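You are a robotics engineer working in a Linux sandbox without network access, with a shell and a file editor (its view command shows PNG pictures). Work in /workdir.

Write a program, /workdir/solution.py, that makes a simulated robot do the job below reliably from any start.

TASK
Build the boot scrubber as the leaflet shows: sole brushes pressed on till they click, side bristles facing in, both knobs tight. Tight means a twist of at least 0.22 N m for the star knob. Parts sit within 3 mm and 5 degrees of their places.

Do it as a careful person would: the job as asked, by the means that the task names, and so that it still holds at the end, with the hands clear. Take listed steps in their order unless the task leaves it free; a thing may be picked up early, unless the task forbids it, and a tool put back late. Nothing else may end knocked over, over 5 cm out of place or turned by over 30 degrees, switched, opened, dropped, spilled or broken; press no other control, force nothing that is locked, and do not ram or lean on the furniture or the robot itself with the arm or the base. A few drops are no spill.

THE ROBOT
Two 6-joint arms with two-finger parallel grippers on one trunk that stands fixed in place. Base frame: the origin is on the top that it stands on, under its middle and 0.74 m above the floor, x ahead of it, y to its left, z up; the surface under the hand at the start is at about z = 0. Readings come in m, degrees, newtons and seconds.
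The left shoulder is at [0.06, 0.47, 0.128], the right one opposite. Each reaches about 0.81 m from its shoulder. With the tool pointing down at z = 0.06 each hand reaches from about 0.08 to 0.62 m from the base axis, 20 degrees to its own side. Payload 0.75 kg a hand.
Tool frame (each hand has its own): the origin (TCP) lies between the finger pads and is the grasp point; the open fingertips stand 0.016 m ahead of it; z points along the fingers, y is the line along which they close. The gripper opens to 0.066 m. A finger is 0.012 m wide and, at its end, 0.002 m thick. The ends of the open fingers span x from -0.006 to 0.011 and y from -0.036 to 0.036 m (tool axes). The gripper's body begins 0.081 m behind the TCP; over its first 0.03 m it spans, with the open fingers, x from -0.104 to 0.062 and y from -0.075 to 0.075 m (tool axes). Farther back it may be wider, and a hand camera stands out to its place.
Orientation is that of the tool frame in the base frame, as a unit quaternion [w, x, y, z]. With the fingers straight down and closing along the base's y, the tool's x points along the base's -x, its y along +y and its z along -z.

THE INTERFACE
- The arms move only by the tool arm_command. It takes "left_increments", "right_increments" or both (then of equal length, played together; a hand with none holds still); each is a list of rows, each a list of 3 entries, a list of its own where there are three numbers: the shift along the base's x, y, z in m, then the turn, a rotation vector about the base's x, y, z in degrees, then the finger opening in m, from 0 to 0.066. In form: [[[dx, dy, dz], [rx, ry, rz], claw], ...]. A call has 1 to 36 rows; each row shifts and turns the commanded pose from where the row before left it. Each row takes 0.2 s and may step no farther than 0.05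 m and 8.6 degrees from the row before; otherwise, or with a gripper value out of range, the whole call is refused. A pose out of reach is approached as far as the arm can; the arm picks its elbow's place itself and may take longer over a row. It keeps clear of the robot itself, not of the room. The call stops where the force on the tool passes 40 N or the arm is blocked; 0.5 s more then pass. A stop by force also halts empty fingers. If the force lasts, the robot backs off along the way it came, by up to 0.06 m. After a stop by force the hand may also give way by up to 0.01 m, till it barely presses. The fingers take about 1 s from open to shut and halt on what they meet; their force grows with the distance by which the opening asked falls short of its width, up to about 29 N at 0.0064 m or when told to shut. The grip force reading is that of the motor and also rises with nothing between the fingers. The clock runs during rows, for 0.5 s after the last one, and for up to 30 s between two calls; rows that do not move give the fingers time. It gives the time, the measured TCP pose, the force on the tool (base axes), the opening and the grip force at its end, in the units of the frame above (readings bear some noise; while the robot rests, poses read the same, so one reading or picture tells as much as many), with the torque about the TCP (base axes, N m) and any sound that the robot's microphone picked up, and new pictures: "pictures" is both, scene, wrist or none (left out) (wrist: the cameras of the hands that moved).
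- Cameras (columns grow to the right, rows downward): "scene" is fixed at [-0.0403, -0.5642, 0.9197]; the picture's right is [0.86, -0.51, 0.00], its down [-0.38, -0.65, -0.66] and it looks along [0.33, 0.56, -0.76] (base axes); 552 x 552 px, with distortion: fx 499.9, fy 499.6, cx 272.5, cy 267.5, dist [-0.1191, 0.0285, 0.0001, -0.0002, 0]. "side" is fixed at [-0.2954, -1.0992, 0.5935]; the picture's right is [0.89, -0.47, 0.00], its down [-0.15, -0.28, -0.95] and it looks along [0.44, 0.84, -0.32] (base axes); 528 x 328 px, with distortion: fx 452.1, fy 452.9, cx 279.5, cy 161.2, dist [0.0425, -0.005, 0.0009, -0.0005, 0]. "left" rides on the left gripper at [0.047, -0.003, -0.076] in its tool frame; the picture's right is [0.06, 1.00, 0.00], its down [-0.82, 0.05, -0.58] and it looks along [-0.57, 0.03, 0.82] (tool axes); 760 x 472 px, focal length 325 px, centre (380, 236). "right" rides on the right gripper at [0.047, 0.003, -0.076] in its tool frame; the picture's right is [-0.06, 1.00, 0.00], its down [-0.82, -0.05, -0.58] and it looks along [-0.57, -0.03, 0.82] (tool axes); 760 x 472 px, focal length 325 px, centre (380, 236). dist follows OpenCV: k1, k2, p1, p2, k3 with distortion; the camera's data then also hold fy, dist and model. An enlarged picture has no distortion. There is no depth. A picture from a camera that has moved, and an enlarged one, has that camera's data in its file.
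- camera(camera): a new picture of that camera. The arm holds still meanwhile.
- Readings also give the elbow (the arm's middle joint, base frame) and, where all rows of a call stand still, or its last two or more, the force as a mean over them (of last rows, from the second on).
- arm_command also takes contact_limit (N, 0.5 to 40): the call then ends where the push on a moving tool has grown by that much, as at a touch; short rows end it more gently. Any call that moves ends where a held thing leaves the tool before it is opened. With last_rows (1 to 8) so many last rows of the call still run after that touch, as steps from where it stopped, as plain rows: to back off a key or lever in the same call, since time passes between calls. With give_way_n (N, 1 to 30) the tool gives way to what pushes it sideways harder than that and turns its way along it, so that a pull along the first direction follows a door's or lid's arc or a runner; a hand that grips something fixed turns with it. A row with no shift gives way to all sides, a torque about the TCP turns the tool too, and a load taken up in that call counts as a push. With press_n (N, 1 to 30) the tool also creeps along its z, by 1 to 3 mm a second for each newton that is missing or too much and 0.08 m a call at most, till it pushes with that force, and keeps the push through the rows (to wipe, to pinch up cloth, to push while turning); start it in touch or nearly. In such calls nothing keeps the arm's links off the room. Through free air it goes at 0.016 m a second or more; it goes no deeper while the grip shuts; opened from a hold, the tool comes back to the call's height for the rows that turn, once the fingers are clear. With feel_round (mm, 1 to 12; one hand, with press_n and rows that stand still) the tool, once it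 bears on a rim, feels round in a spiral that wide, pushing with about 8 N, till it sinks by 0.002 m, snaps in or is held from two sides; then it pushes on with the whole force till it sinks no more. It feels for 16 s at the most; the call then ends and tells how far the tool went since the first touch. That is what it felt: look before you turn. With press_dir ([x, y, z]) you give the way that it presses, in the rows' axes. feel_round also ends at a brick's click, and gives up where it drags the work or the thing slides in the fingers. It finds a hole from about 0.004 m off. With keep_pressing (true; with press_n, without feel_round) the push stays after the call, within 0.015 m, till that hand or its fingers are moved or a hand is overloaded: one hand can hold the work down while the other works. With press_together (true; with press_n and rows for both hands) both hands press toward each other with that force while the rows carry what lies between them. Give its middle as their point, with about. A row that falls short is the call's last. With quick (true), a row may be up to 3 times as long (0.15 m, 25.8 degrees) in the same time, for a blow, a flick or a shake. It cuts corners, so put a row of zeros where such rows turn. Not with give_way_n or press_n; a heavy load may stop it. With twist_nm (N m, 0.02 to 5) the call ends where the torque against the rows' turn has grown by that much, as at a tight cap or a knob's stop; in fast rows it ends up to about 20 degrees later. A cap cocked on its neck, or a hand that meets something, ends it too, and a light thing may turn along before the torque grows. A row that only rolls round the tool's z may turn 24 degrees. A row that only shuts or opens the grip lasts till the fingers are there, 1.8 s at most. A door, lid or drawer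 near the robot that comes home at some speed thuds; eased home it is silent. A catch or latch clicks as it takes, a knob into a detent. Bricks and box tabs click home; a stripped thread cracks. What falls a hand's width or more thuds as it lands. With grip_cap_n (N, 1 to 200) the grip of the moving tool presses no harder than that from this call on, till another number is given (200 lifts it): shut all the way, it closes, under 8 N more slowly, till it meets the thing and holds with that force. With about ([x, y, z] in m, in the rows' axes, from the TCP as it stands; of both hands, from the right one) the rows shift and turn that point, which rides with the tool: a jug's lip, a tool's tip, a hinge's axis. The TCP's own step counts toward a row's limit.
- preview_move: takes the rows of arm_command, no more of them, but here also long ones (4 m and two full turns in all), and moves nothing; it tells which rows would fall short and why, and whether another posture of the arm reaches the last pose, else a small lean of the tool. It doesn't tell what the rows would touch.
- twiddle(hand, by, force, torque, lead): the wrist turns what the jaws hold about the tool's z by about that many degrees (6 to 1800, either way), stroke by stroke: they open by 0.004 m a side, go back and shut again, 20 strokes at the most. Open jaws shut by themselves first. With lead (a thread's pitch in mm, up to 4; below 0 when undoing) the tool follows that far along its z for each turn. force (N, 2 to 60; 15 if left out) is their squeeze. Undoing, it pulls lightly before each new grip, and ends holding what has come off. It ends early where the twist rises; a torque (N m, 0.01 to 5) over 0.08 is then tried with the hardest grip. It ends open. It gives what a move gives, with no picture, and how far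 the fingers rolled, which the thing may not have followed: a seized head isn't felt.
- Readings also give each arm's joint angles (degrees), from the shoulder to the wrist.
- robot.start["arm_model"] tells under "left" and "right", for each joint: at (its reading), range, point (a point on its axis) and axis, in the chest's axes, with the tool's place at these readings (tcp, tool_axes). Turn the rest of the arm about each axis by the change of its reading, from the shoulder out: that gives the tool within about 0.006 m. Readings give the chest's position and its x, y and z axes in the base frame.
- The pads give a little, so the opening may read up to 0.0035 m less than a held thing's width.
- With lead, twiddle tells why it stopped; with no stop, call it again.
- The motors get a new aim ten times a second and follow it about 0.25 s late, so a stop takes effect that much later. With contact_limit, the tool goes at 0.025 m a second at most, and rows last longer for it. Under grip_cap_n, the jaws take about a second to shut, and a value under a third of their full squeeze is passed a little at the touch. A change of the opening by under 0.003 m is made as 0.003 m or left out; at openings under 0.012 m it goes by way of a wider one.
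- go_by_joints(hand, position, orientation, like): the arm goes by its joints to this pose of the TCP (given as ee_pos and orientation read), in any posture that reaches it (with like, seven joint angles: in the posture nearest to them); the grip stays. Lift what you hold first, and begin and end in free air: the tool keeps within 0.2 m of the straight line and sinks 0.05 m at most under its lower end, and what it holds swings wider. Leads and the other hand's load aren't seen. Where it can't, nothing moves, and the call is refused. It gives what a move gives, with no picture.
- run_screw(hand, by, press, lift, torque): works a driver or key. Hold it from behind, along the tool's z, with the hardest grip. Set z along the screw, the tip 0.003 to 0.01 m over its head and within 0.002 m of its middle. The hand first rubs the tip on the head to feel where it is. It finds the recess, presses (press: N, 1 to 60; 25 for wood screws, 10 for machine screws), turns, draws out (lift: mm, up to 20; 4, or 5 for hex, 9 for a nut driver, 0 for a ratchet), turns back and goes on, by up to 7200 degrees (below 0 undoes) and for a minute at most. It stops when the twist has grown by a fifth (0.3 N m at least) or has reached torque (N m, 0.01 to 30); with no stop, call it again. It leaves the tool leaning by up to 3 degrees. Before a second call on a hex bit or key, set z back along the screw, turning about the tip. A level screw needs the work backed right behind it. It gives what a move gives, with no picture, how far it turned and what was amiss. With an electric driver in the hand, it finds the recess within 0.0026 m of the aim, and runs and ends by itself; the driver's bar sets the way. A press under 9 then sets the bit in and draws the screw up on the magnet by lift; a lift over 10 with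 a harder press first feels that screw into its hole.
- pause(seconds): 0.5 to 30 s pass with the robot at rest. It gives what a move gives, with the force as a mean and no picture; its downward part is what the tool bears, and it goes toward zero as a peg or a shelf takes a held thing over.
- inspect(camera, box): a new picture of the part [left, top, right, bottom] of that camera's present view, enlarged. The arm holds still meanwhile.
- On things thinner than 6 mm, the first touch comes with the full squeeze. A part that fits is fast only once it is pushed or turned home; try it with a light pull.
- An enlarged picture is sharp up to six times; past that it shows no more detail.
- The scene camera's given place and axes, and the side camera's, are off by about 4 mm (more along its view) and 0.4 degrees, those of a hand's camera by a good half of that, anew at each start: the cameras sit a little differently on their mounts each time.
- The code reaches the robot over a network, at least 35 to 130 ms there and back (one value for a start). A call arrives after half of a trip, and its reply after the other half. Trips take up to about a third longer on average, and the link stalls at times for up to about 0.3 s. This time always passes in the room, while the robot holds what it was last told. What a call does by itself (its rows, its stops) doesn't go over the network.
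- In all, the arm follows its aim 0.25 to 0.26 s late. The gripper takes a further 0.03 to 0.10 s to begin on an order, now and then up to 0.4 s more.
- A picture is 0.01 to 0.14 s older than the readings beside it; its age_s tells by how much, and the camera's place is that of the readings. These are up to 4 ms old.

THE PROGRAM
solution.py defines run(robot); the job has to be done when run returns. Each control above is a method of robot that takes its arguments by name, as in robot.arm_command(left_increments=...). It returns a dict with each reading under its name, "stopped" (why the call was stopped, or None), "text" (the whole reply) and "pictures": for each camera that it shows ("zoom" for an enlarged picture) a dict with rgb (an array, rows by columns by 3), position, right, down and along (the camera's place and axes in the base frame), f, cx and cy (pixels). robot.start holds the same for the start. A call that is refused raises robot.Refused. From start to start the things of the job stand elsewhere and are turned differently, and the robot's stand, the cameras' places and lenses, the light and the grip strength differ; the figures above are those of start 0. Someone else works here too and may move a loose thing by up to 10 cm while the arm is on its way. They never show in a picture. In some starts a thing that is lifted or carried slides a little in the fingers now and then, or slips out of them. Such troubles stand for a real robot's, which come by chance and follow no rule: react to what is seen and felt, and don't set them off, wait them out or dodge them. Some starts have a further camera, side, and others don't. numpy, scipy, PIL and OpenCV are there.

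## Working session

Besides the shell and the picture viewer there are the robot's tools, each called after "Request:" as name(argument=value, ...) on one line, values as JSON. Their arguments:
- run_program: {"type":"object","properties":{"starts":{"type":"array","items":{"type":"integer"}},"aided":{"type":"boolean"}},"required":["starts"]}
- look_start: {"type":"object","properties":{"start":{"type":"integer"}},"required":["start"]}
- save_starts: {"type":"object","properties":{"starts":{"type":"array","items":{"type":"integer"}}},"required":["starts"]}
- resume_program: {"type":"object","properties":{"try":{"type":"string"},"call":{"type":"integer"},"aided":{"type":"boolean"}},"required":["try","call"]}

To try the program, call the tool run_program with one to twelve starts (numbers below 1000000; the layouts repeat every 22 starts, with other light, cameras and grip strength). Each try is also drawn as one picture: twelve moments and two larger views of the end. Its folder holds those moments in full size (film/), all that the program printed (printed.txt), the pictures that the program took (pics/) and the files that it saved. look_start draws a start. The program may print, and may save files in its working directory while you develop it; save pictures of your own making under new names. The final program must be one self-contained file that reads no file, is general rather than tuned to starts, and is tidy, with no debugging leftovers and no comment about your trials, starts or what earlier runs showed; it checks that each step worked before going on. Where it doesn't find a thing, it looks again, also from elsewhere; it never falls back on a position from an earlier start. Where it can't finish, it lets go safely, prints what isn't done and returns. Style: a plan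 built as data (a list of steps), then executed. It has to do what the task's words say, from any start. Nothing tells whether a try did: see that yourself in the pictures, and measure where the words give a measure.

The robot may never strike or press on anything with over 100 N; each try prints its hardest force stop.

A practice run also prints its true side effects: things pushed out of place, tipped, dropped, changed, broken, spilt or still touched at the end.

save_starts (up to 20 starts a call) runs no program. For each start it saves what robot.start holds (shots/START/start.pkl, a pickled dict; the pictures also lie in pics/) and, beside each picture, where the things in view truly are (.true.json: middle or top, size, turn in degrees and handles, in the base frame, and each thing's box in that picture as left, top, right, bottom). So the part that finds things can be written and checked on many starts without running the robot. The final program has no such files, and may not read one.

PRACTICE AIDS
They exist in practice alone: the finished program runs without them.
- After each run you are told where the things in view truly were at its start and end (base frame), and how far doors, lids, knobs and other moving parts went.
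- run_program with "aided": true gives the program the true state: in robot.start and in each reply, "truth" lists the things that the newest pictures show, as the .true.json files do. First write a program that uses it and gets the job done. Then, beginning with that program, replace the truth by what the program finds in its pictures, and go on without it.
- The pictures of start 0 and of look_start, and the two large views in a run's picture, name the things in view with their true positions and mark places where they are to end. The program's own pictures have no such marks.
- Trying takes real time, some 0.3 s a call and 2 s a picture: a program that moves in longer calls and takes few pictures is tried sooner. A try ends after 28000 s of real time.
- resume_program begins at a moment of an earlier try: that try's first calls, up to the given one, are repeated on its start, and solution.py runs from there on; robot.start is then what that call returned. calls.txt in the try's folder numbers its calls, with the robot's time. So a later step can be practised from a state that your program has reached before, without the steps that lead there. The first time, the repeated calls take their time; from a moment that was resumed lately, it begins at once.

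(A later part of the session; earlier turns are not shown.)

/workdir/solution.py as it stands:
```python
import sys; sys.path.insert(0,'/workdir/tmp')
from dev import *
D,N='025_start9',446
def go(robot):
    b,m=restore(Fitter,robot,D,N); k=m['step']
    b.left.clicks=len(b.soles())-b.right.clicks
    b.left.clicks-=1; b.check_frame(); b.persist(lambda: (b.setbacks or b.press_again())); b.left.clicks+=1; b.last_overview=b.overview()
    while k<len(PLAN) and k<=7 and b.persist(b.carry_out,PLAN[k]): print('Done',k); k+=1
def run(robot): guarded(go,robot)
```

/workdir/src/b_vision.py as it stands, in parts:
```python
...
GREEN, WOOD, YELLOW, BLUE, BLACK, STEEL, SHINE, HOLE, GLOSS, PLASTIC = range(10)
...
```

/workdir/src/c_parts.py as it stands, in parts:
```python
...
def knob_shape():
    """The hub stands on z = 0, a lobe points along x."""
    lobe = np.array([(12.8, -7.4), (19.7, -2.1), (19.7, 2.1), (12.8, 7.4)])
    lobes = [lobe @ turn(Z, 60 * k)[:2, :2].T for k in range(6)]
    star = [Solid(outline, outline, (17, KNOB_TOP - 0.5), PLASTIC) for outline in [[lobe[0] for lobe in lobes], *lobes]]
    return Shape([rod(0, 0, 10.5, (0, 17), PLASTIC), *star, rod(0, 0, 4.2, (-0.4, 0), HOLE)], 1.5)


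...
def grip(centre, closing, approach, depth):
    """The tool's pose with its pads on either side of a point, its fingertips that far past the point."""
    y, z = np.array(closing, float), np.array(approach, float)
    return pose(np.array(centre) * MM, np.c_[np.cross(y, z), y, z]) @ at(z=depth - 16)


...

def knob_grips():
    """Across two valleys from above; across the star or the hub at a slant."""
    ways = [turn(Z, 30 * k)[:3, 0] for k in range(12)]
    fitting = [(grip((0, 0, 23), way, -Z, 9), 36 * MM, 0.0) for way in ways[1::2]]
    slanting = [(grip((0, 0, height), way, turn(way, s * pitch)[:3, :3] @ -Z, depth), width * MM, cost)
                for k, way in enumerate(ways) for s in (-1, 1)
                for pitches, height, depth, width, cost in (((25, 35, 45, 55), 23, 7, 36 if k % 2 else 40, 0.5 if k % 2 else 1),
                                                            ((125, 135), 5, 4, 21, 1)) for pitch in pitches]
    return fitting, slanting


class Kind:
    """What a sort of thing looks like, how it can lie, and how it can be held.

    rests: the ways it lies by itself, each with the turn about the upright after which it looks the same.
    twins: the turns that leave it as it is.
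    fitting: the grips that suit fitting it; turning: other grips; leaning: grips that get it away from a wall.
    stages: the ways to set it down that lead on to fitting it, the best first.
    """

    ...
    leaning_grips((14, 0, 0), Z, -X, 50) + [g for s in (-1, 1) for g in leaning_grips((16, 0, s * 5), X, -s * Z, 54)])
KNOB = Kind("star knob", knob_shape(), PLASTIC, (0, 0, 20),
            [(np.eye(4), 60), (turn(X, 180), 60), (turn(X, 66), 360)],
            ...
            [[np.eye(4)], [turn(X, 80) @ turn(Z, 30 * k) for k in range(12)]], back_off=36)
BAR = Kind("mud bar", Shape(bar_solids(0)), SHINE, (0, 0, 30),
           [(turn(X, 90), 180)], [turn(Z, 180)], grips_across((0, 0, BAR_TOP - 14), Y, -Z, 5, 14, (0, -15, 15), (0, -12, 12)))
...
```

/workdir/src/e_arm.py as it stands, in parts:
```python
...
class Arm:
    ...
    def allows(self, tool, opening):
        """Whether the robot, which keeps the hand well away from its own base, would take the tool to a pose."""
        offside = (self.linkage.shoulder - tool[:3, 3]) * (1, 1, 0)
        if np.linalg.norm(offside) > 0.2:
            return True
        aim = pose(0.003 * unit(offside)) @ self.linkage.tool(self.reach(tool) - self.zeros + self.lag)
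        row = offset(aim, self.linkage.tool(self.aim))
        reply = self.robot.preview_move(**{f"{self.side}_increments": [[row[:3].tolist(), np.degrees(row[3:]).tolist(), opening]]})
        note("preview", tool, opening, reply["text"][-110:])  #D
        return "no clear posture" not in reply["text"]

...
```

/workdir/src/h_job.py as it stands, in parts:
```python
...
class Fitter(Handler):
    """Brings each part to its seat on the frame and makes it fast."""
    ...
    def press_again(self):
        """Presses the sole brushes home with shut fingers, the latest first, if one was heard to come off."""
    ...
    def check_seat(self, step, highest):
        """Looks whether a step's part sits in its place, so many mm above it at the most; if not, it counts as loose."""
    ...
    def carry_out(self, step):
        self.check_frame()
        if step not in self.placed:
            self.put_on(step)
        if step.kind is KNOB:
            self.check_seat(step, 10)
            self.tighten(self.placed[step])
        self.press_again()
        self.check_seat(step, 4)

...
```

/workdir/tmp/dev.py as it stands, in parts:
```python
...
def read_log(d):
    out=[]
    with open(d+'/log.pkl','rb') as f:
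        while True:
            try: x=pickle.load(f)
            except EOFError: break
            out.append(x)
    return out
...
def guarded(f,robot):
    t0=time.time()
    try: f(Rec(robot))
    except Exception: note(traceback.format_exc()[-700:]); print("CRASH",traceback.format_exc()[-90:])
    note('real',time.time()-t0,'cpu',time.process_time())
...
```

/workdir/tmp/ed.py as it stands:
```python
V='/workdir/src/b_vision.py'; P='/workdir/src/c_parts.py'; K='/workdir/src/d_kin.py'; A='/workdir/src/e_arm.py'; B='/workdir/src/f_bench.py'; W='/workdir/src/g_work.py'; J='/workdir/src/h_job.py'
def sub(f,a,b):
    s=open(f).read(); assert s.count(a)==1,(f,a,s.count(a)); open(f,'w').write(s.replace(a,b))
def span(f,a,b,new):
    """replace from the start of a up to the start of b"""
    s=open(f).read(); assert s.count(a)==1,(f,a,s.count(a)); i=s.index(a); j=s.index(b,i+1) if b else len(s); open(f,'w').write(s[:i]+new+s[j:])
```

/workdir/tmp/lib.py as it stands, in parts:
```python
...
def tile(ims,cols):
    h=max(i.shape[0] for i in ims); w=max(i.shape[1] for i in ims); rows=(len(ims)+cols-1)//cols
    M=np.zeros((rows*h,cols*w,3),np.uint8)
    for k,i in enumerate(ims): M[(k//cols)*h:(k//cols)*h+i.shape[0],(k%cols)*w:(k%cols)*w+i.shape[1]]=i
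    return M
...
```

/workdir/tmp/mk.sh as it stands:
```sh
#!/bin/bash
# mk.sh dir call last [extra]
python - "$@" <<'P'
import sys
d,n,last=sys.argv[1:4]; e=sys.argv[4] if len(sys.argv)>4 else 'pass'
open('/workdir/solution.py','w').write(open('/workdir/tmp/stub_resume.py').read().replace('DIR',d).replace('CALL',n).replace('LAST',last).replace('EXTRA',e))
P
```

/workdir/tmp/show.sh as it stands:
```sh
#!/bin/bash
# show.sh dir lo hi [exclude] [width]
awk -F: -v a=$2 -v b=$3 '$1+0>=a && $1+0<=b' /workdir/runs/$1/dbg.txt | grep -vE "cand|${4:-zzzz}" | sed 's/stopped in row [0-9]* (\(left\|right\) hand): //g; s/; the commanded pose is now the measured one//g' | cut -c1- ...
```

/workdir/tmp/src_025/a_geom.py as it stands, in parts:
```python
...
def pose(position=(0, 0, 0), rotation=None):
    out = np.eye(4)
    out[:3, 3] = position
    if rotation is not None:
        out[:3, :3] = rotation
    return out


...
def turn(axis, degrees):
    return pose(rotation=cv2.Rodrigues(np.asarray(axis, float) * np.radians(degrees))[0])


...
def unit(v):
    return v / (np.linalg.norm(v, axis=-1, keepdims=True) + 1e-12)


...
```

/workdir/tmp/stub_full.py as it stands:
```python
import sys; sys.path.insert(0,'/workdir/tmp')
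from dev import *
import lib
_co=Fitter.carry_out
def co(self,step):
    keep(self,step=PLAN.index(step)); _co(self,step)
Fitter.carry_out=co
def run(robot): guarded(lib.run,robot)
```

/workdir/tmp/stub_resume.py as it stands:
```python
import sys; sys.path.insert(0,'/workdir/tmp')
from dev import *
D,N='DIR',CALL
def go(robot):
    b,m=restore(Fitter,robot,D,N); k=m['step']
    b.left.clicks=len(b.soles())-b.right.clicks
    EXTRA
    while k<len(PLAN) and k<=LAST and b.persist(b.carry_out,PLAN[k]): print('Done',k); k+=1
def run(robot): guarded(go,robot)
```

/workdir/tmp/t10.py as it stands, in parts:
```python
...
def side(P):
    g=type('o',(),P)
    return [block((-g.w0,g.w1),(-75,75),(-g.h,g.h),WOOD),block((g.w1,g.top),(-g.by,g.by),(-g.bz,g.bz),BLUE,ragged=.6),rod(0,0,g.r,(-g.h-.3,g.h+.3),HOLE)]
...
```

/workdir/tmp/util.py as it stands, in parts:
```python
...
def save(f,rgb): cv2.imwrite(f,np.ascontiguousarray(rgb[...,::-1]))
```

```bash
cd /workdir; python - <<'E'
import sys; sys.path.insert(0,'tmp')
from ed import *
span(P,"def knob_grips():","class Kind:",'''def knob_grips(azimuths, pitches, height, depth, width, cost):
    """Grips with the fingers closing level, in these directions, and the hand slanting to either side."""
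    return [(grip((0, 0, height), way, turn(way, s * pitch)[:3, :3] @ -Z, depth), width * MM, cost)
            for azimuth in azimuths for way in [turn(Z, azimuth)[:3, 0]] for pitch in pitches for s in ((-1, 1) if pitch else (1,))]


''')
span(P,"KNOB = Kind(","BAR = Kind(",'''VALLEYS, LOBES, SLANTS = np.arange(30, 360, 60), np.arange(0, 360, 60), (25, 35, 45, 55)
KNOB = Kind(
    "star knob", knob_shape(), PLASTIC, (0, 0, 20), [(np.eye(4), 60), (turn(X, 180), 60), (turn(X, 66), 360)],
    [turn(Z, lobe) for lobe in LOBES[1:]], knob_grips(VALLEYS, (0,), 23, 9, 36, 0),
    knob_grips(VALLEYS, SLANTS, 23, 7, 36, 0.5) + knob_grips(LOBES, SLANTS, 23, 7, 40, 1) + knob_grips([*VALLEYS, *LOBES], (125, 135), 5, 4, 21, 1),
    [[np.eye(4)], [turn(X, 80) @ turn(Z, 30 * k) for k in range(12)]],
    knob_grips([*(VALLEYS + 10), *(VALLEYS - 10), *(LOBES + 10), *(LOBES - 10)], SLANTS, 23, 5, 38, 2), back_off=36)
''')
sub(J,"        self.press_again()\n        self.check_seat(step, 4)","        if step.join is Fitter.click_home:\n            self.press_again()\n        self.check_seat(step, 4)")
sub(A,"pose(0.003 * unit(offside))","pose(0.002 * unit(offside))")
E
tmp/mk.sh 025_start9 446 7
```

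```text
(no output)
```

Request:
resume_program(try="025_start9", call=446)

```text
start 9: the program ran to its end; ended at 1297 s after 175 calls; force stops 0; side effects: none; picture: runs/028_start9/film.png
truly, at the start (base frame, m): scrubber frame middle [0.213, 0.099, 0.061], turned -9.0 degrees; mud bar middle [0.452, 0.075, 0.038], turned -60.0 degrees; blue side brush middle [0.368, -0.08, 0.033], turned -98.0 degrees; blue side brush middle [0.219, -0.198, 0.033], turned 64.0 degrees; black sole brush middle [0.29, 0.355, 0.031], turned -90.0 degrees; yellow sole brush middle [0.29, 0.291, 0.031], turned -90.0 degrees; black sole brush middle [0.338, 0.478, 0.022], turned 64.0 degrees; star knob middle [0.183, 0.489, 0.015], turned 16.0 degrees; star knob middle [0.494, 0.307, 0.015], turned 131.0 degrees; yellow glove cap middle [0.4, -0.385, 0.036], turned -90.0 degrees; short tube middle [0.475, -0.385, 0.052], turned -90.0 degrees; long tube middle [0.475, -0.311, 0.082], turned -90.0 degrees; orange boot nozzle middle [0.383, -0.311, 0.048], turned -90.0 degrees; blower unit middle [0.316, -0.6, 0.043], turned -90.0 degrees; cover board middle [0.36, -0.348, 0.012], turned -90.0 degrees; sole brush board middle [0.33, 0.355, 0.004], turned -90.0 degrees
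truly, at the end (base frame, m): scrubber frame middle [0.21, 0.105, 0.061], turned -8.0 degrees; mud bar middle [0.197, 0.018, 0.038], turned -8.0 degrees; blue side brush middle [0.296, 0.11, 0.085], turned -8.0 degrees; blue side brush middle [0.13, 0.135, 0.085], turned 173.0 degrees; black sole brush middle [0.262, 0.115, 0.031], turned 172.0 degrees; yellow sole brush middle [0.213, 0.123, 0.031], turned 172.0 degrees; black sole brush middle [0.163, 0.13, 0.031], turned 172.0 degrees; star knob middle [0.158, 0.562, 0.016], turned 96.0 degrees; star knob middle [0.312, 0.108, 0.124], turned 101.0 degrees; sole brush board middle [0.33, 0.355, 0.004], turned -90.0 degrees; blower unit middle [0.316, -0.6, 0.043], turned -90.0 degrees; yellow glove cap middle [0.4, -0.385, 0.036], turned -90.0 degrees; blue filter cover middle [0.26, -0.348, 0.022], turned -90.0 degrees; short tube middle [0.475, -0.385, 0.052], turned -90.0 degrees; orange boot nozzle middle [0.383, -0.311, 0.048], turned -90.0 degrees; cover board middle [0.36, -0.348, 0.012], turned -90.0 degrees
Setback: the left arm was stopped: stopped in row 6 (left hand): the held thing left the tool; the commanded pose is now the measured one
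Setback: the star knob wasn't found
Setback: the star knob wasn't found
Setback: the star knob wasn't found
Setback: the star knob wasn't found
```

```bash
cd /workdir; tmp/show.sh 028_start9 0 600 'route|in step|preview.*base axes' 170 | head -34; ls runs/028_start9/*.jpg | head
```

```text
447:0 frame 0.731 [-0.01 0.06 -0.01 0.01 -0.00 0.13]
453:1044 seek star knob <180.9 488.5 -2.7|y106.6 t2.3>
453:1044 ground 0 [-3.30 -3.29 -3.27 -3.24] <180.8 488.2 0.3|y106.6 t2.3>
453:1044 plan star knob 5
453:1044 stage 1 17330
455:1044 plan star knob 61
457:1044 plan star knob 61
457:1044 stage 12 54301
459:1044 plan star knob 61
461:1044 plan star knob 61
461:1044 stage 12 54301
463:1044 plan star knob 61
465:1044 plan star knob 61
465:1044 stage 12 53948
467:1044 plan star knob 61
469:1044 plan star knob 61
469:1044 stage 12 53948
471:1044 plan star knob 61
473:1044 plan star knob 61
473:1044 stage 1 16901
475:1044 preview <187.9 489.9 32.1|y96.6 t143.4> 0.06 uld meet the robot's body; short by 0.06 m and 29.0 degrees; another posture of the arm reaches the last pose)
476:1044    ! preview_move None every row is in reach (every row is in reach)
476:1044 preview <209.1 493.3 61.0|y96.6 t143.4> 0.06 every row is in reach
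477:1044    ! preview_move None every row is in reach (every row is in reach)
477:1044 preview <187.9 489.9 92.1|y96.6 t143.4> 0.06 every row is in reach
477:1044 plan star knob 173 2.1 left <6.2 -1.1 32.0|y80.0 t145.0> <289.3 384.7 8.2|y76.6 t2.3> 0.06 0.049
479:1062 pre <181.0 487.8 -0.1|y106.3 t2.3> (0.663 0.767 0.717) [0.16 -0.38 -0.37 0.09 0.02 -0.30]
482:1067 at grip [0.17 0.17 -0.08 -0.26 3.68 -0.53] [0.00 0.00 0.80]
483:1068 shut 0.0361 0.038 [0.30 -0.20 3.20] [-0.81 0.07 -0.34 0.00 0.21 0.01]
484:1070 lifted 0.0345 [1.30 -0.60 -2.30]
485:1072    ! arm_command the held thing left the tool the held thing left the tool (stopped in row 6 (left hand))
485:1072 SETBACK the left arm was stopped: the held thing left the tool
490:1078 frame 0.765 [0.06 0.31 -0.01 0.00 -0.02 0.03]
492:1078 seek star knob None
runs/028_start9/s453_star.jpg
runs/028_start9/s479_pre.jpg
```

```bash
cd /workdir; grep -E "shut|lifted|SETBACK|trouble|left the" runs/025_start9/dbg.txt | cut -c1-60 | tr '\n' ';' | cut -c1-1800; echo; grep -hE -A3 "plan star.*t1[0-6]" runs/0{18,19,2?}_*/dbg.txt | grep -E "plan star.*left|shut|lifted" | cut -c1-110 | head -20;  grep -l "held thing left" runs/*/dbg.txt
```

```text
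63:159 shut 0.0311 0.032 [-1.20 0.00 9.90] [-0.20 -0.15 -0.9;64:161 lifted 0.0311 [0.20 -0.60 -2.90];100:236 shut 0.0311 0.032 [0.20 0.80 8.50] [-0.22 0.47 -1.41;101:238 lifted 0.0311 [0.20 -0.70 -3.10];192:417 shut 0.0442 0.045 [0.30 1.70 10.0] [0.55 -0.39 0.35 ;193:419 lifted 0.0442 [0.20 -0.30 -2.90];212:464 shut 0.0311 0.032 [-1.40 -0.30 4.60] [-0.17 -0.60 -0;213:466 lifted 0.0311 [0.70 -1.10 -3.00];251:545 shut 0.0044 0.005 [1.60 -3.10 7.60] [-0.69 0.62 -3.9;252:547 lifted 0.0044 [1.30 -0.70 -3.00];288:628 shut 0.0534 0.054 [-1.20 -0.10 5.10] [0.44 -1.01 0.4;289:630 lifted 0.0534 [-0.10 0.30 -4.10];323:705 shut 0.0536 0.054 [-0.60 0.80 7.10] [0.64 -0.42 0.26;324:707 lifted 0.0536 [-0.10 -0.60 -4.30];362:796 shut 0.0345 0.036 [1.30 0.10 8.40] [0.18 -0.18 0.34 ;363:798 lifted 0.0345 [0.50 -0.70 -0.90];391:853 shut 0.0345 0.036 [-0.60 -0.20 7.70] [-0.78 -0.46 -1;458:1052 SETBACK the fingers didn't get round the star knob;473:1072 SETBACK the fingers didn't get round the star knob;488:1092 SETBACK the fingers didn't get round the star knob;503:1118 SETBACK the fingers didn't get round the star knob;514:1138 SETBACK the left arm was stopped: stopped in row 8 ;

364:822 plan star knob 39 1.4 left <1.9 3.3 31.2|y150.0 t155.0> <410.0 400.0 9.1|y45.0 t0.0> 0.058 0.047
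396:862 plan star knob 30 2.3 left <0.0 6.4 29.4|y180.0 t135.0> <305.0 385.0 6.6|y-15.0 t0.0> 0.062 0.051
509:1177 plan star knob 30 2.3 left <0.0 6.4 29.4|y180.0 t135.0> <350.0 400.0 6.6|y15.0 t0.0> 0.062 0.051
521:1200 plan star knob 30 2.2 left <0.0 6.4 29.4|y180.0 t135.0> <305.0 400.0 6.6|y15.0 t0.0> 0.062 0.051
551:1262 plan star knob 30 2.3 left <0.0 6.4 29.4|y180.0 t135.0> <305.0 385.0 6.6|y-15.0 t0.0> 0.062 0.051
563:1286 plan star knob 30 2.1 left <0.0 6.4 29.4|y180.0 t135.0> <305.0 385.0 6.6|y15.0 t0.0> 0.062 0.051
575:1309 plan star knob 32 2.8 left <0.0 6.4 29.4|y180.0 t135.0> <335.0 385.0 6.6|y-0.0 t0.0> 0.062 0.051
435:1031 plan star knob 10 2.3 left <0.0 6.4 29.4|y0.0 t135.0> <410.0 385.0 8.5|y45.0 t0.0> 0.062 0.051
441:1042 shut 0.0386 0.04 [0.60 -1.00 -0.40] [-0.25 -1.06 1.30 -0.20 -0.12 0.06]
483:1085 plan star knob 45 0.9 left <3.8 -0.0 31.2|y90.0 t155.0> <305.0 355.0 8.0|y75.0 t0.0> 0.058 0.047
498:1106 plan star knob 45 1.8 left <5.5 -3.2 29.4|y60.0 t135.0> <305.0 400.0 8.0|y75.0 t0.0> 0.062 0.051
513:1133 plan star knob 45 1.7 left <5.5 -3.2 29.4|y60.0 t135.0> <290.0 400.0 8.0|y105.0 t0.0> 0.062 0.051
477:1044 plan star knob 173 2.1 left <6.2 -1.1 32.0|y80.0 t145.0> <289.3 384.7 8.2|y76.6 t2.3> 0.06 0.049
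483:1068 shut 0.0361 0.038 [0.30 -0.20 3.20] [-0.81 0.07 -0.34 0.00 0.21 0.01]
runs/013_start5/dbg.txt
runs/019_start13/dbg.txt
runs/019_start5/dbg.txt
runs/020_start13/dbg.txt
runs/020_start5/dbg.txt
runs/023_start13/dbg.txt
runs/028_start9/dbg.txt
```

View /workdir/runs/028_start9/s479_pre.jpg

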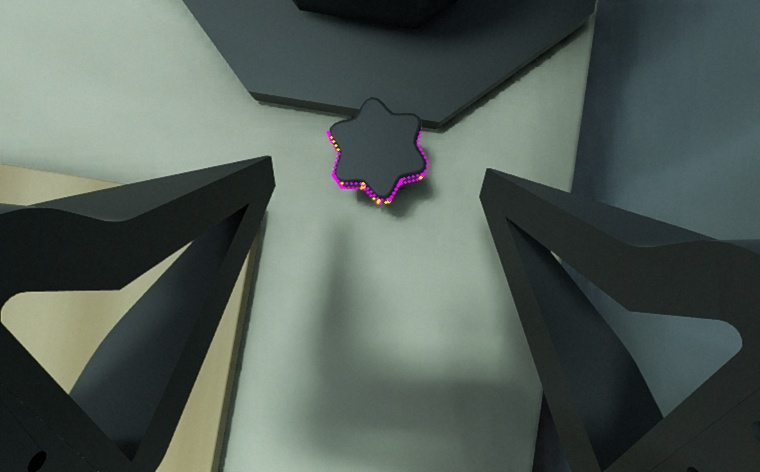

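```bash
cd /workdir; cat > solution.py <<'E'
import sys; sys.path.insert(0,'/workdir/tmp')
from dev import *
def go(robot):
    L=read_log('/workdir/runs/028_start9'); i=[n for n,x in enumerate(L) if n and x[2].get('stopped')][0]
    print(i,L[i][0],L[i-1][0],len(L[i][1]['left_increments']))
    rows=L[i][1]['left_increments']; ims=[]
    for part in ([[[0,0,0],[0,0,0],0]]*2,rows[:2],rows[2:4],rows[4:6],rows[6:8],rows[8:11]):
        r=robot.arm_command(left_increments=part)
        print(r['left_opening'],r['left_grasp_force'],np.round(r['left_ee_pos'],3),r['stopped'],np.round(part[0][0],3),np.round(part[0][1],1))
        ims.append(robot.inspect(camera='left',box=[280,150,480,320])['pictures']['zoom']['rgb'])
    save('x.png',tile([cv2.resize(i,(400,340)) for i in ims],3))
def run(robot): guarded(go,robot)
E
grep -n "" runs/028_start9/calls.txt | sed -n '483,488p' | cut -c1-150
```

```text
483:483 1068.2 s arm_command
484:484 1070.2 s arm_command
485:485 1071.8 s arm_command
486:486 1073.2 s arm_command
487:487 1075.0 s arm_command
488:488 1075.7 s go_by_joints
```

Request:
resume_program(try="028_start9", call=484)

```text
start 9: the program ran to its end; ended at 1076 s after 12 calls; force stops 0; side effects: wj knob0 is still touched; picture: runs/029_start9/film.png
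truly, at the start (base frame, m): scrubber frame middle [0.213, 0.099, 0.061], turned -9.0 degrees; mud bar middle [0.452, 0.075, 0.038], turned -60.0 degrees; blue side brush middle [0.368, -0.08, 0.033], turned -98.0 degrees; blue side brush middle [0.219, -0.198, 0.033], turned 64.0 degrees; black sole brush middle [0.29, 0.355, 0.031], turned -90.0 degrees; yellow sole brush middle [0.29, 0.291, 0.031], turned -90.0 degrees; black sole brush middle [0.338, 0.478, 0.022], turned 64.0 degrees; star knob middle [0.183, 0.489, 0.015], turned 16.0 degrees; star knob middle [0.494, 0.307, 0.015], turned 131.0 degrees; yellow glove cap middle [0.4, -0.385, 0.036], turned -90.0 degrees; short tube middle [0.475, -0.385, 0.052], turned -90.0 degrees; long tube middle [0.475, -0.311, 0.082], turned -90.0 degrees; orange boot nozzle middle [0.383, -0.311, 0.048], turned -90.0 degrees; blower unit middle [0.316, -0.6, 0.043], turned -90.0 degrees; cover board middle [0.36, -0.348, 0.012], turned -90.0 degrees; sole brush board middle [0.33, 0.355, 0.004], turned -90.0 degrees
truly, at the end (base frame, m): scrubber frame middle [0.21, 0.105, 0.061], turned -8.0 degrees; mud bar middle [0.197, 0.018, 0.038], turned -8.0 degrees; blue side brush middle [0.296, 0.11, 0.085], turned -8.0 degrees; blue side brush middle [0.13, 0.135, 0.085], turned 173.0 degrees; black sole brush middle [0.262, 0.115, 0.031], turned 172.0 degrees; yellow sole brush middle [0.213, 0.123, 0.031], turned 172.0 degrees; black sole brush middle [0.163, 0.13, 0.031], turned 172.0 degrees; star knob middle [0.296, 0.384, 0.065], turned -21.0 degrees; star knob middle [0.312, 0.108, 0.124], turned 101.0 degrees; sole brush board middle [0.33, 0.355, 0.004], turned -90.0 degrees; blower unit middle [0.316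, -0.6, 0.043], turned -90.0 degrees; yellow glove cap middle [0.4, -0.385, 0.036], turned -90.0 degrees; blue filter cover middle [0.26, -0.348, 0.022], turned -90.0 degrees; bar holder middle [0.452, 0.075, 0.011], turned -60.0 degrees; orange boot nozzle middle [0.383, -0.311, 0.048], turned -90.0 degrees; short tube middle [0.475, -0.385, 0.052], turned -90.0 degrees
39 arm_command arm_command 9
0.0345 32.7 [0.19  0.487 0.092] None [0 0 0] [0 0 0]
0.0345 32.9 [0.242 0.458 0.09 ] None [ 0.028 -0.014 -0.004] [-0.2  1.9 -6.6]
0.0345 33.3 [0.277 0.416 0.083] None [ 0.021 -0.021 -0.003] [ 0.   0.  -5.7]
0.0345 32.5 [0.293 0.388 0.077] None [ 0.01  -0.017 -0.003] [ 0.   0.  -3.6]
0.0345 33.4 [0.293 0.384 0.076] None [ 0.002 -0.004 -0.001] [ 0.   0.  -0.7]
0.0345 32.8 [0.294 0.383 0.076] None [0. 0. 0.] [0. 0. 0.]
```

```bash
cd /workdir; cp tmp/stub_full.py solution.py; python tmp/t23.py 10 17 20 3 | cut -c1-200
```

```text
10 ye:L bl:L bl:l(30,38,8)L[5s] mu:L si:r(43,-13,0)L[7s] si:R st:l(34,37,8)l(26,39,8)L[4s]+l st:L+l
17 ye:l(60,46,0)l(44,50,0)L[4s] bl:l(44,50,0)L[6s] bl:L mu:L si:r(40,-15,0)L[4s] si:R st:l(35,38,8)l(29,37,8)L[4s]+l st:L+l
20 ye:L bl:L bl:l(32,38,8)L[4s] mu:L si:L si:R st:l(39,40,6)l(34,42,8)L[4s]+l st:L+l
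3 ye:L bl:l(35,34,8)L[4s] bl:l(33,38,8)L[5s] mu:L si:r(34,-8,0)L[4s] si:R st:l(56,48,0)l(34,42,8)L[10s]+l st:L+l
```

Request:
run_program(starts=[26,28,30,32,33,38,39,40])

```text
start 26: the program ran to its end; ended at 1395 s after 580 calls; force stops 1, the hardest at 41 N; side effects: none; picture: runs/030_start26/film.png
truly, at the start (base frame, m): scrubber frame middle [0.271, 0.124, 0.061], turned -90.0 degrees; mud bar middle [0.441, 0.079, 0.038], turned -83.0 degrees; blue side brush middle [0.316, -0.1, 0.033], turned -83.0 degrees; blue side brush middle [0.326, -0.187, 0.033], turned -83.0 degrees; black sole brush middle [0.241, 0.366, 0.025], turned -91.0 degrees; yellow sole brush middle [0.29, 0.291, 0.031], turned -90.0 degrees; black sole brush middle [0.288, 0.501, 0.021], turned 108.0 degrees; star knob middle [0.546, 0.396, 0.015], turned 73.0 degrees; star knob middle [0.45, 0.496, 0.015], turned -155.0 degrees; yellow glove cap middle [0.4, -0.385, 0.036], turned -90.0 degrees; blower unit middle [0.316, -0.6, 0.043], turned -90.0 degrees; blue filter cover middle [0.26, -0.348, 0.022], turned -90.0 degrees; orange boot nozzle middle [0.383, -0.311, 0.048], turned -90.0 degrees; short tube middle [0.475, -0.385, 0.052], turned -90.0 degrees; long tube middle [0.475, -0.311, 0.082], turned -90.0 degrees; cover board middle [0.36, -0.348, 0.012], turned -90.0 degrees
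truly, at the end (base frame, m): scrubber frame middle [0.27, 0.125, 0.061], turned -89.0 degrees; mud bar middle [0.182, 0.125, 0.038], turned -89.0 degrees; blue side brush middle [0.289, 0.042, 0.085], turned -89.0 degrees; blue side brush middle [0.286, 0.21, 0.085], turned 91.0 degrees; black sole brush middle [0.289, 0.076, 0.031], turned 91.0 degrees; yellow sole brush middle [0.288, 0.126, 0.031], turned -89.0 degrees; black sole brush middle [0.287, 0.176, 0.031], turned -89.0 degrees; star knob middle [0.286, 0.226, 0.124], turned 20.0 degrees; star knob middle [0.289, 0.026, 0.124], turned -162.0 degrees; sole brush board middle [0.33, 0.355, 0.004], turned -90.0 degrees; blower unit middle [0.316, -0.6, 0.043], turned -90.0 degrees; blue filter cover middle [0.26, -0.348, 0.022], turned -90.0 degrees; yellow glove cap middle [0.4, -0.385, 0.036], turned -90.0 degrees; orange boot nozzle middle [0.383, -0.311, 0.048], turned -90.0 degrees; short tube middle [0.475, -0.385, 0.052], turned -90.0 degrees; cover board middle [0.36, -0.348, 0.012], turned -90.0 degrees
Done: yellow sole brush on the middle pins
Done: first black sole brush on outer pins
Done: second black sole brush on outer pins
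Done: mud bar in its slots
Done: first side brush on its stud
Done: second side brush on its stud
Setback: the star knob has moved
Done: first star knob tight
Done: second star knob tight

start 28: the program ran to its end; ended at 1522 s after 633 calls; force stops 4, the hardest at 46 N; side effects: none; picture: runs/030_start28/film.png
truly, at the start (base frame, m): scrubber frame middle [0.254, 0.112, 0.061], turned -19.0 degrees; mud bar middle [0.483, 0.063, 0.038], turned -93.0 degrees; blue side brush middle [0.421, -0.107, 0.032], turned 86.0 degrees; blue side brush middle [0.307, -0.187, 0.033], turned -99.0 degrees; black sole brush middle [0.249, 0.364, 0.031], turned -93.0 degrees; yellow sole brush middle [0.246, 0.3, 0.031], turned -93.0 degrees; black sole brush middle [0.294, 0.479, 0.022], turned 87.0 degrees; star knob middle [0.56, 0.38, 0.015], turned -39.0 degrees; star knob middle [0.462, 0.216, 0.015], turned 74.0 degrees; sole brush board middle [0.289, 0.362, 0.004], turned -93.0 degrees; yellow glove cap middle [0.4, -0.385, 0.036], turned -90.0 degrees; blower unit middle [0.316, -0.6, 0.043], turned -90.0 degrees; blue filter cover middle [0.26, -0.348, 0.022], turned -90.0 degrees; orange boot nozzle middle [0.383, -0.311, 0.048], turned -90.0 degrees; short tube middle [0.475, -0.385, 0.052], turned -90.0 degrees; long tube middle [0.475, -0.311, 0.082], turned -90.0 degrees
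truly, at the end (base frame, m): scrubber frame middle [0.253, 0.113, 0.061], turned -19.0 degrees; mud bar middle [0.224, 0.031, 0.038], turned 161.0 degrees; blue side brush middle [0.338, 0.104, 0.085], turned -18.0 degrees; blue side brush middle [0.18, 0.157, 0.085], turned 160.0 degrees; black sole brush middle [0.212, 0.146, 0.031], turned 161.0 degrees; yellow sole brush middle [0.259, 0.13, 0.031], turned -19.0 degrees; black sole brush middle [0.307, 0.114, 0.031], turned 161.0 degrees; star knob middle [0.354, 0.098, 0.124], turned -93.0 degrees; star knob middle [0.165, 0.162, 0.124], turned 30.0 degrees; sole brush board middle [0.289, 0.363, 0.004], turned -93.0 degrees; blower unit middle [0.316, -0.6, 0.043], turned -90.0 degrees; yellow glove cap middle [0.4, -0.385, 0.036], turned -90.0 degrees; blue filter cover middle [0.26, -0.348, 0.022], turned -90.0 degrees; orange boot nozzle middle [0.383, -0.311, 0.048], turned -90.0 degrees; short tube middle [0.475, -0.385, 0.052], turned -90.0 degrees; cover board middle [0.36, -0.348, 0.012], turned -90.0 degrees
Done: yellow sole brush on the middle pins
Done: first black sole brush on outer pins
Setback: a sole brush has come off
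Done: second black sole brush on outer pins
Done: mud bar in its slots
Done: first side brush on its stud
Setback: the fingers didn't get round the side brush
Done: second side brush on its stud
Done: first star knob tight
Done: second star knob tight

start 30: the program ran to its end; ended at 877 s after 419 calls; force stops 1, the hardest at 42 N; side effects: none; picture: runs/030_start30/film.png
truly, at the start (base frame, m): scrubber frame middle [0.302, 0.108, 0.061], turned -89.0 degrees; mud bar middle [0.477, 0.044, 0.038], turned -105.0 degrees; blue side brush middle [0.407, -0.126, 0.033], turned -91.0 degrees; blue side brush middle [0.309, -0.216, 0.032], turned 87.0 degrees; black sole brush middle [0.332, 0.299, 0.025], turned 104.0 degrees; yellow sole brush middle [0.471, 0.411, 0.021], turned 0.0 degrees; black sole brush middle [0.289, 0.487, 0.021], turned 118.0 degrees; star knob middle [0.412, 0.525, 0.015], turned 75.0 degrees; star knob middle [0.477, 0.17, 0.015], turned -102.0 degrees; yellow glove cap middle [0.4, -0.385, 0.036], turned -90.0 degrees; blower unit middle [0.316, -0.6, 0.043], turned -90.0 degrees; blue filter cover middle [0.26, -0.348, 0.022], turned -90.0 degrees; orange boot nozzle middle [0.383, -0.311, 0.048], turned -90.0 degrees; short tube middle [0.475, -0.385, 0.052], turned -90.0 degrees; long tube middle [0.475, -0.311, 0.082], turned -90.0 degrees; cover board middle [0.36, -0.348, 0.012], turned -90.0 degrees
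truly, at the end (base frame, m): scrubber frame middle [0.302, 0.108, 0.061], turned -89.0 degrees; mud bar middle [0.477, 0.044, 0.038], turned -105.0 degrees; blue side brush middle [0.407, -0.126, 0.033], turned -91.0 degrees; blue side brush middle [0.309, -0.216, 0.032], turned 87.0 degrees; black sole brush middle [0.319, 0.159, 0.031], turned 91.0 degrees; yellow sole brush middle [0.32, 0.109, 0.031], turned 92.0 degrees; black sole brush middle [0.322, 0.059, 0.031], turned 91.0 degrees; star knob middle [0.412, 0.525, 0.015], turned 75.0 degrees; star knob middle [0.477, 0.17, 0.015], turned -102.0 degrees; sole brush board middle [0.33, 0.355, 0.004], turned -90.0 degrees; blower unit middle [0.316, -0.6, 0.043], turned -90.0 degrees; yellow glove cap middle [0.4, -0.385, 0.036], turned -90.0 degrees; blue filter cover middle [0.26, -0.348, 0.022], turned -90.0 degrees; orange boot nozzle middle [0.383, -0.311, 0.048], turned -90.0 degrees; short tube middle [0.475, -0.385, 0.052], turned -90.0 degrees; cover board middle [0.36, -0.348, 0.012], turned -90.0 degrees
Setback: the part isn't held as it should be
Setback: the yellow sole brush has moved
Setback: the left arm was stopped: stopped in row 7 (left hand): the held thing left the tool; the commanded pose is now the measured one
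Done: yellow sole brush on the middle pins
Setback: the left arm was stopped: stopped in row 5 (left hand): the held thing left the tool; the commanded pose is now the measured one
Setback: the part isn't held as it should be
Done: first black sole brush on outer pins
Setback: the left arm was stopped: stopped in row 5 (left hand): the held thing left the tool; the commanded pose is now the measured one
Done: second black sole brush on outer pins
Setback: there is no way to get hold of the mud bar
Setback: there is no way to get hold of the mud bar
Setback: there is no way to get hold of the mud bar
Setback: there is no way to get hold of the mud bar
Setback: there is no way to get hold of the mud bar
Not done: mud bar in its slots
Not done: first side brush on its stud
Not done: second side brush on its stud
Not done: first star knob tight
Not done: second star knob tight

start 32: the program ran to its end; ended at 1804 s after 849 calls; force stops 0; side effects: none; picture: runs/030_start32/film.png
truly, at the start (base frame, m): scrubber frame middle [0.276, 0.116, 0.061], turned -93.0 degrees; mud bar middle [0.481, 0.074, 0.038], turned -88.0 degrees; blue side brush middle [0.447, -0.144, 0.025], turned -25.0 degrees; blue side brush middle [0.172, -0.158, 0.032], turned 122.0 degrees; black sole brush middle [0.29, 0.355, 0.031], turned -90.0 degrees; yellow sole brush middle [0.29, 0.291, 0.031], turned -90.0 degrees; black sole brush middle [0.314, 0.48, 0.022], turned 62.0 degrees; star knob middle [0.502, 0.379, 0.015], turned -153.0 degrees; star knob middle [0.421, 0.512, 0.015], turned 67.0 degrees; yellow glove cap middle [0.4, -0.385, 0.036], turned -90.0 degrees; blower unit middle [0.316, -0.6, 0.043], turned -90.0 degrees; blue filter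 cover middle [0.26, -0.348, 0.022], turned -90.0 degrees; orange boot nozzle middle [0.383, -0.311, 0.048], turned -90.0 degrees; short tube middle [0.475, -0.385, 0.052], turned -90.0 degrees; long tube middle [0.475, -0.311, 0.082], turned -90.0 degrees; cover board middle [0.36, -0.348, 0.012], turned -90.0 degrees
truly, at the end (base frame, m): scrubber frame middle [0.275, 0.117, 0.061], turned -93.0 degrees; mud bar middle [0.187, 0.122, 0.038], turned -93.0 degrees; blue side brush middle [0.297, 0.2, 0.085], turned 87.0 degrees; blue side brush middle [0.441, -0.199, 0.027], turned -96.0 degrees; black sole brush middle [0.291, 0.066, 0.031], turned -93.0 degrees; yellow sole brush middle [0.293, 0.116, 0.031], turned -93.0 degrees; black sole brush middle [0.296, 0.166, 0.031], turned 87.0 degrees; star knob middle [0.502, 0.379, 0.015], turned -153.0 degrees; star knob middle [0.421, 0.512, 0.015], turned 67.0 degrees; sole brush board middle [0.33, 0.355, 0.004], turned -90.0 degrees; blower unit middle [0.316, -0.6, 0.043], turned -90.0 degrees; yellow glove cap middle [0.4, -0.385, 0.036], turned -90.0 degrees; blue filter cover middle [0.26, -0.348, 0.022], turned -90.0 degrees; short tube middle [0.475, -0.385, 0.052], turned -90.0 degrees; orange boot nozzle middle [0.383, -0.311, 0.048], turned -90.0 degrees; cover board middle [0.36, -0.348, 0.012], turned -90.0 degrees
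Done: yellow sole brush on the middle pins
Setback: the part isn't held as it should be
Done: first black sole brush on outer pins
Setback: the left arm was stopped: stopped in row 6 (left hand): the held thing left the tool; the commanded pose is now the measured one
Setback: the part isn't held as it should be
Done: second black sole brush on outer pins
Done: mud bar in its slots
Done: first side brush on its stud
Setback: the part isn't held as it should be
Setback: there is no way to get hold of the side brush
Setback: there is no way to get hold of the side brush
Setback: there is no clear way
Setback: there is no way to get hold of the side brush
Setback: the side brush has moved
Not done: second side brush on its stud
Not done: first star knob tight
Not done: second star knob tight

start 33: the program ran to its end; ended at 1175 s after 592 calls; force stops 1, the hardest at 43 N; side effects: none; picture: runs/030_start33/film.png
truly, at the start (base frame, m): scrubber frame middle [0.278, 0.113, 0.061], turned -96.0 degrees; mud bar middle [0.443, 0.099, 0.038], turned -98.0 degrees; blue side brush middle [0.399, -0.145, 0.03], turned 102.0 degrees; blue side brush middle [0.171, -0.175, 0.033], turned 85.0 degrees; black sole brush middle [0.256, 0.45, 0.025], turned 152.0 degrees; yellow sole brush middle [0.3, 0.336, 0.025], turned -86.0 degrees; black sole brush middle [0.487, 0.483, 0.024], turned 50.0 degrees; star knob middle [0.447, 0.25, 0.015], turned -168.0 degrees; star knob middle [0.456, 0.404, 0.023], turned -173.0 degrees; sole brush board middle [0.37, 0.389, 0.004], turned -84.0 degrees; yellow glove cap middle [0.4, -0.385, 0.036], turned -90.0 degrees; blower unit middle [0.316, -0.6, 0.043], turned -90.0 degrees; blue filter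 cover middle [0.26, -0.348, 0.022], turned -90.0 degrees; orange boot nozzle middle [0.383, -0.311, 0.048], turned -90.0 degrees; short tube middle [0.475, -0.385, 0.052], turned -90.0 degrees; long tube middle [0.475, -0.311, 0.082], turned -90.0 degrees
truly, at the end (base frame, m): scrubber frame middle [0.278, 0.113, 0.061], turned -96.0 degrees; mud bar middle [0.188, 0.113, 0.055], turned -95.0 degrees; blue side brush middle [0.399, -0.145, 0.03], turned 102.0 degrees; blue side brush middle [0.171, -0.175, 0.033], turned 85.0 degrees; black sole brush middle [0.3, 0.161, 0.031], turned 84.0 degrees; yellow sole brush middle [0.296, 0.112, 0.031], turned -96.0 degrees; black sole brush middle [0.291, 0.062, 0.031], turned -96.0 degrees; star knob middle [0.447, 0.25, 0.015], turned -168.0 degrees; star knob middle [0.456, 0.404, 0.023], turned -173.0 degrees; sole brush board middle [0.37, 0.389, 0.004], turned -84.0 degrees; blower unit middle [0.316, -0.6, 0.043], turned -90.0 degrees; yellow glove cap middle [0.4, -0.385, 0.036], turned -90.0 degrees; blue filter cover middle [0.26, -0.348, 0.022], turned -90.0 degrees; short tube middle [0.475, -0.385, 0.052], turned -90.0 degrees; orange boot nozzle middle [0.383, -0.311, 0.048], turned -90.0 degrees; cover board middle [0.36, -0.348, 0.012], turned -90.0 degrees
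Setback: the right hand's camera didn't show the frame
Done: yellow sole brush on the middle pins
Done: first black sole brush on outer pins
Done: second black sole brush on outer pins
Setback: the mud bar wouldn't go on
Setback: the mud bar wasn't found
Setback: the mud bar wasn't found
Setback: the mud bar wasn't found
Setback: the mud bar wasn't found
Not done: mud bar in its slots
Not done: first side brush on its stud
Not done: second side brush on its stud
Not done: first star knob tight
Not done: second star knob tight

start 38: the program ran to its end; ended at 1474 s after 616 calls; force stops 0; side effects: none; picture: runs/030_start38/film.png
truly, at the start (base frame, m): scrubber frame middle [0.273, 0.129, 0.061], turned -178.0 degrees; mud bar middle [0.472, 0.053, 0.038], turned -71.0 degrees; blue side brush middle [0.332, -0.069, 0.033], turned -91.0 degrees; blue side brush middle [0.141, -0.093, 0.032], turned 77.0 degrees; black sole brush middle [0.52, 0.489, 0.017], turned -87.0 degrees; yellow sole brush middle [0.287, 0.358, 0.025], turned -34.0 degrees; black sole brush middle [0.441, 0.375, 0.025], turned -90.0 degrees; star knob middle [0.427, 0.309, 0.023], turned -113.0 degrees; star knob middle [0.493, 0.311, 0.015], turned 169.0 degrees; yellow glove cap middle [0.4, -0.385, 0.036], turned -90.0 degrees; blower unit middle [0.316, -0.6, 0.043], turned -90.0 degrees; blue filter cover middle [0.26, -0.348, 0.022], turned -90.0 degrees; orange boot nozzle middle [0.383, -0.311, 0.048], turned -90.0 degrees; short tube middle [0.475, -0.385, 0.052], turned -90.0 degrees; long tube middle [0.475, -0.311, 0.082], turned -90.0 degrees; cover board middle [0.36, -0.348, 0.012], turned -90.0 degrees
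truly, at the end (base frame, m): scrubber frame middle [0.272, 0.13, 0.061], turned -177.0 degrees; mud bar middle [0.267, 0.218, 0.038], turned -178.0 degrees; blue side brush middle [0.356, 0.116, 0.085], turned 2.0 degrees; blue side brush middle [0.188, 0.108, 0.085], turned -177.0 degrees; black sole brush middle [0.322, 0.115, 0.031], turned -178.0 degrees; yellow sole brush middle [0.272, 0.113, 0.031], turned 3.0 degrees; black sole brush middle [0.223, 0.11, 0.031], turned 3.0 degrees; star knob middle [0.372, 0.117, 0.124], turned -129.0 degrees; star knob middle [0.173, 0.108, 0.124], turned 109.0 degrees; sole brush board middle [0.332, 0.35, 0.004], turned -91.0 degrees; blower unit middle [0.316, -0.6, 0.043], turned -90.0 degrees; yellow glove cap middle [0.4, -0.385, 0.036], turned -90.0 degrees; blue filter cover middle [0.26, -0.348, 0.022], turned -90.0 degrees; orange boot nozzle middle [0.383, -0.311, 0.048], turned -90.0 degrees; short tube middle [0.475, -0.385, 0.052], turned -90.0 degrees; cover board middle [0.36, -0.348, 0.012], turned -90.0 degrees
Setback: the left arm was stopped: stopped in row 20 (left hand): the held thing left the tool; the commanded pose is now the measured one
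Setback: the left arm was stopped: stopped in row 8 (left hand): the held thing left the tool; the commanded pose is now the measured one
Done: yellow sole brush on the middle pins
Setback: the left arm was stopped: stopped in row 8 (left hand): the held thing left the tool; the commanded pose is now the measured one
Done: first black sole brush on outer pins
Done: second black sole brush on outer pins
Done: mud bar in its slots
Done: first side brush on its stud
Done: second side brush on its stud
Done: first star knob tight
Done: second star knob tight

start 39: the program ran to its end; ended at 1880 s after 764 calls; force stops 1, the hardest at 44 N; side effects: none; picture: runs/030_start39/film.png
truly, at the start (base frame, m): scrubber frame middle [0.271, 0.109, 0.061], turned 90.0 degrees; mud bar middle [0.448, 0.128, 0.038], turned -90.0 degrees; blue side brush middle [0.459, -0.119, 0.025], turned 159.0 degrees; blue side brush middle [0.257, -0.203, 0.033], turned -77.0 degrees; black sole brush middle [0.326, 0.334, 0.025], turned 113.0 degrees; yellow sole brush middle [0.308, 0.511, 0.017], turned 101.0 degrees; black sole brush middle [0.295, 0.41, 0.031], turned -85.0 degrees; star knob middle [0.501, 0.429, 0.015], turned 92.0 degrees; star knob middle [0.493, 0.287, 0.015], turned 88.0 degrees; sole brush board middle [0.341, 0.349, 0.004], turned -85.0 degrees; yellow glove cap middle [0.4, -0.385, 0.036], turned -90.0 degrees; blower unit middle [0.316, -0.6, 0.043], turned -90.0 degrees; blue filter cover middle [0.26, -0.348, 0.022], turned -90.0 degrees; orange boot nozzle middle [0.383, -0.311, 0.048], turned -90.0 degrees; short tube middle [0.475, -0.385, 0.052], turned -90.0 degrees; long tube middle [0.475, -0.311, 0.082],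 turned -90.0 degrees
truly, at the end (base frame, m): scrubber frame middle [0.27, 0.11, 0.061], turned 90.0 degrees; mud bar middle [0.358, 0.111, 0.038], turned -90.0 degrees; blue side brush middle [0.251, 0.194, 0.085], turned 90.0 degrees; blue side brush middle [0.252, 0.026, 0.085], turned -89.0 degrees; black sole brush middle [0.252, 0.06, 0.031], turned -90.0 degrees; yellow sole brush middle [0.252, 0.11, 0.031], turned -90.0 degrees; black sole brush middle [0.252, 0.16, 0.031], turned -90.0 degrees; star knob middle [0.253, 0.01, 0.124], turned 123.0 degrees; star knob middle [0.251, 0.21, 0.124], turned 78.0 degrees; sole brush board middle [0.341, 0.349, 0.004], turned -85.0 degrees; blower unit middle [0.316, -0.6, 0.043], turned -90.0 degrees; yellow glove cap middle [0.4, -0.385, 0.036], turned -90.0 degrees; blue filter cover middle [0.26, -0.348, 0.022], turned -90.0 degrees; orange boot nozzle middle [0.383, -0.311, 0.048], turned -90.0 degrees; short tube middle [0.475, -0.385, 0.052], turned -90.0 degrees; cover board middle [0.36, -0.348, 0.012], turned -90.0 degrees
Setback: the yellow sole brush has moved
Done: yellow sole brush on the middle pins
Done: first black sole brush on outer pins
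Done: second black sole brush on outer pins
Done: mud bar in its slots
Done: first side brush on its stud
Done: second side brush on its stud
Done: first star knob tight
Setback: the part isn't held as it should be
Setback: the part isn't held as it should be
Setback: the part isn't held as it should be
Setback: the part isn't held as it should be
Done: second star knob tight

start 40: the program ran to its end; ended at 1502 s after 638 calls; force stops 0; side effects: none; picture: runs/030_start40/film.png
truly, at the start (base frame, m): scrubber frame middle [0.231, 0.118, 0.061], turned -3.0 degrees; mud bar middle [0.424, 0.012, 0.038], turned -105.0 degrees; blue side brush middle [0.184, -0.065, 0.033], turned 90.0 degrees; blue side brush middle [0.467, -0.216, 0.025], turned 90.0 degrees; black sole brush middle [0.179, 0.328, 0.025], turned -91.0 degrees; yellow sole brush middle [0.26, 0.276, 0.031], turned -88.0 degrees; black sole brush middle [0.39, 0.336, 0.025], turned -171.0 degrees; star knob middle [0.201, 0.492, 0.015], turned -60.0 degrees; star knob middle [0.437, 0.491, 0.015], turned -124.0 degrees; yellow glove cap middle [0.4, -0.385, 0.036], turned -90.0 degrees; blower unit middle [0.316, -0.6, 0.043], turned -90.0 degrees; blue filter cover middle [0.26, -0.348, 0.022], turned -90.0 degrees; orange boot nozzle middle [0.383, -0.311, 0.048], turned -90.0 degrees; short tube middle [0.475, -0.385, 0.052], turned -90.0 degrees; long tube middle [0.475, -0.311, 0.082], turned -90.0 degrees; cover board middle [0.36, -0.348, 0.012], turned -90.0 degrees
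truly, at the end (base frame, m): scrubber frame middle [0.23, 0.12, 0.061], turned -3.0 degrees; mud bar middle [0.224, 0.032, 0.038], turned 177.0 degrees; blue side brush middle [0.147, 0.142, 0.085], turned 176.0 degrees; blue side brush middle [0.314, 0.132, 0.085], turned -2.0 degrees; black sole brush middle [0.181, 0.141, 0.031], turned -3.0 degrees; yellow sole brush middle [0.231, 0.138, 0.031], turned 177.0 degrees; black sole brush middle [0.281, 0.135, 0.031], turned -3.0 degrees; star knob middle [0.33, 0.132, 0.124], turned -134.0 degrees; star knob middle [0.131, 0.144, 0.124], turned 105.0 degrees; sole brush board middle [0.298, 0.341, 0.004], turned -88.0 degrees; blower unit middle [0.316, -0.6, 0.043], turned -90.0 degrees; yellow glove cap middle [0.4, -0.385, 0.036], turned -90.0 degrees; blue filter cover middle [0.26, -0.348, 0.022], turned -90.0 degrees; orange boot nozzle middle [0.383, -0.311, 0.048], turned -90.0 degrees; short tube middle [0.475, -0.385, 0.052], turned -90.0 degrees; cover board middle [0.36, -0.348, 0.012], turned -90.0 degrees
Done: yellow sole brush on the middle pins
Done: first black sole brush on outer pins
Done: second black sole brush on outer pins
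Done: mud bar in its slots
Done: first side brush on its stud
Done: second side brush on its stud
Setback: the star knob has moved
Done: first star knob tight
Done: second star knob tight
```

```bash
cd /workdir; for s in 26 28 30 32 33 38 39 40; do tail -1 runs/030_start$s/dbg.txt; done | tr '\n' ';'; echo; grep -E "mud bar" runs/030_start30/dbg.txt | grep -v cand | head -8 | cut -c1-140; grep KEPT runs/030_start30/dbg.txt | tail -6 | tr '\n' ' '; echo; echo ==33; grep -E "KEPT" runs/030_start33/dbg.txt | tail -7 | tr '\n' ' '
```

```text
580:1395 real 1.28e+03 cpu 108;633:1522 real 1.33e+03 cpu 111;419:877 real 761 cpu 112;849:1804 real 1.51e+03 cpu 194;592:1175 real 1.04e+03 cpu 130;616:1474 real 1.4e+03 cpu 122;764:1880 real 1.63e+03 cpu 160;638:1502 real 1.34e+03 cpu 115;
50:112 seek mud bar <476.1 44.4 8.6|y-14.8 t1.2>
382:814 seek mud bar <477.2 44.1 8.5|y164.5 t1.4>
382:814 plan mud bar 0
382:814 SETBACK there is no way to get hold of the mud bar
390:826 seek mud bar <476.3 43.5 8.5|y-15.0 t1.3>
390:826 plan mud bar 0
390:826 SETBACK there is no way to get hold of the mud bar
398:837 seek mud bar <475.8 43.4 8.8|y165.1 t1.4>
353:763 KEPT 2 seat step 377:810 KEPT 3 step 385:822 KEPT 3 step 393:833 KEPT 3 step 401:845 KEPT 3 step 411:866 KEPT 3 step 
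==33
352:725 KEPT 3 step 367:756 KEPT 3 seat step 457:946 KEPT q 460:954 KEPT 3 step 493:1008 KEPT 3 step 526:1063 KEPT 3 step 559:1119 KEPT 3 step 
```

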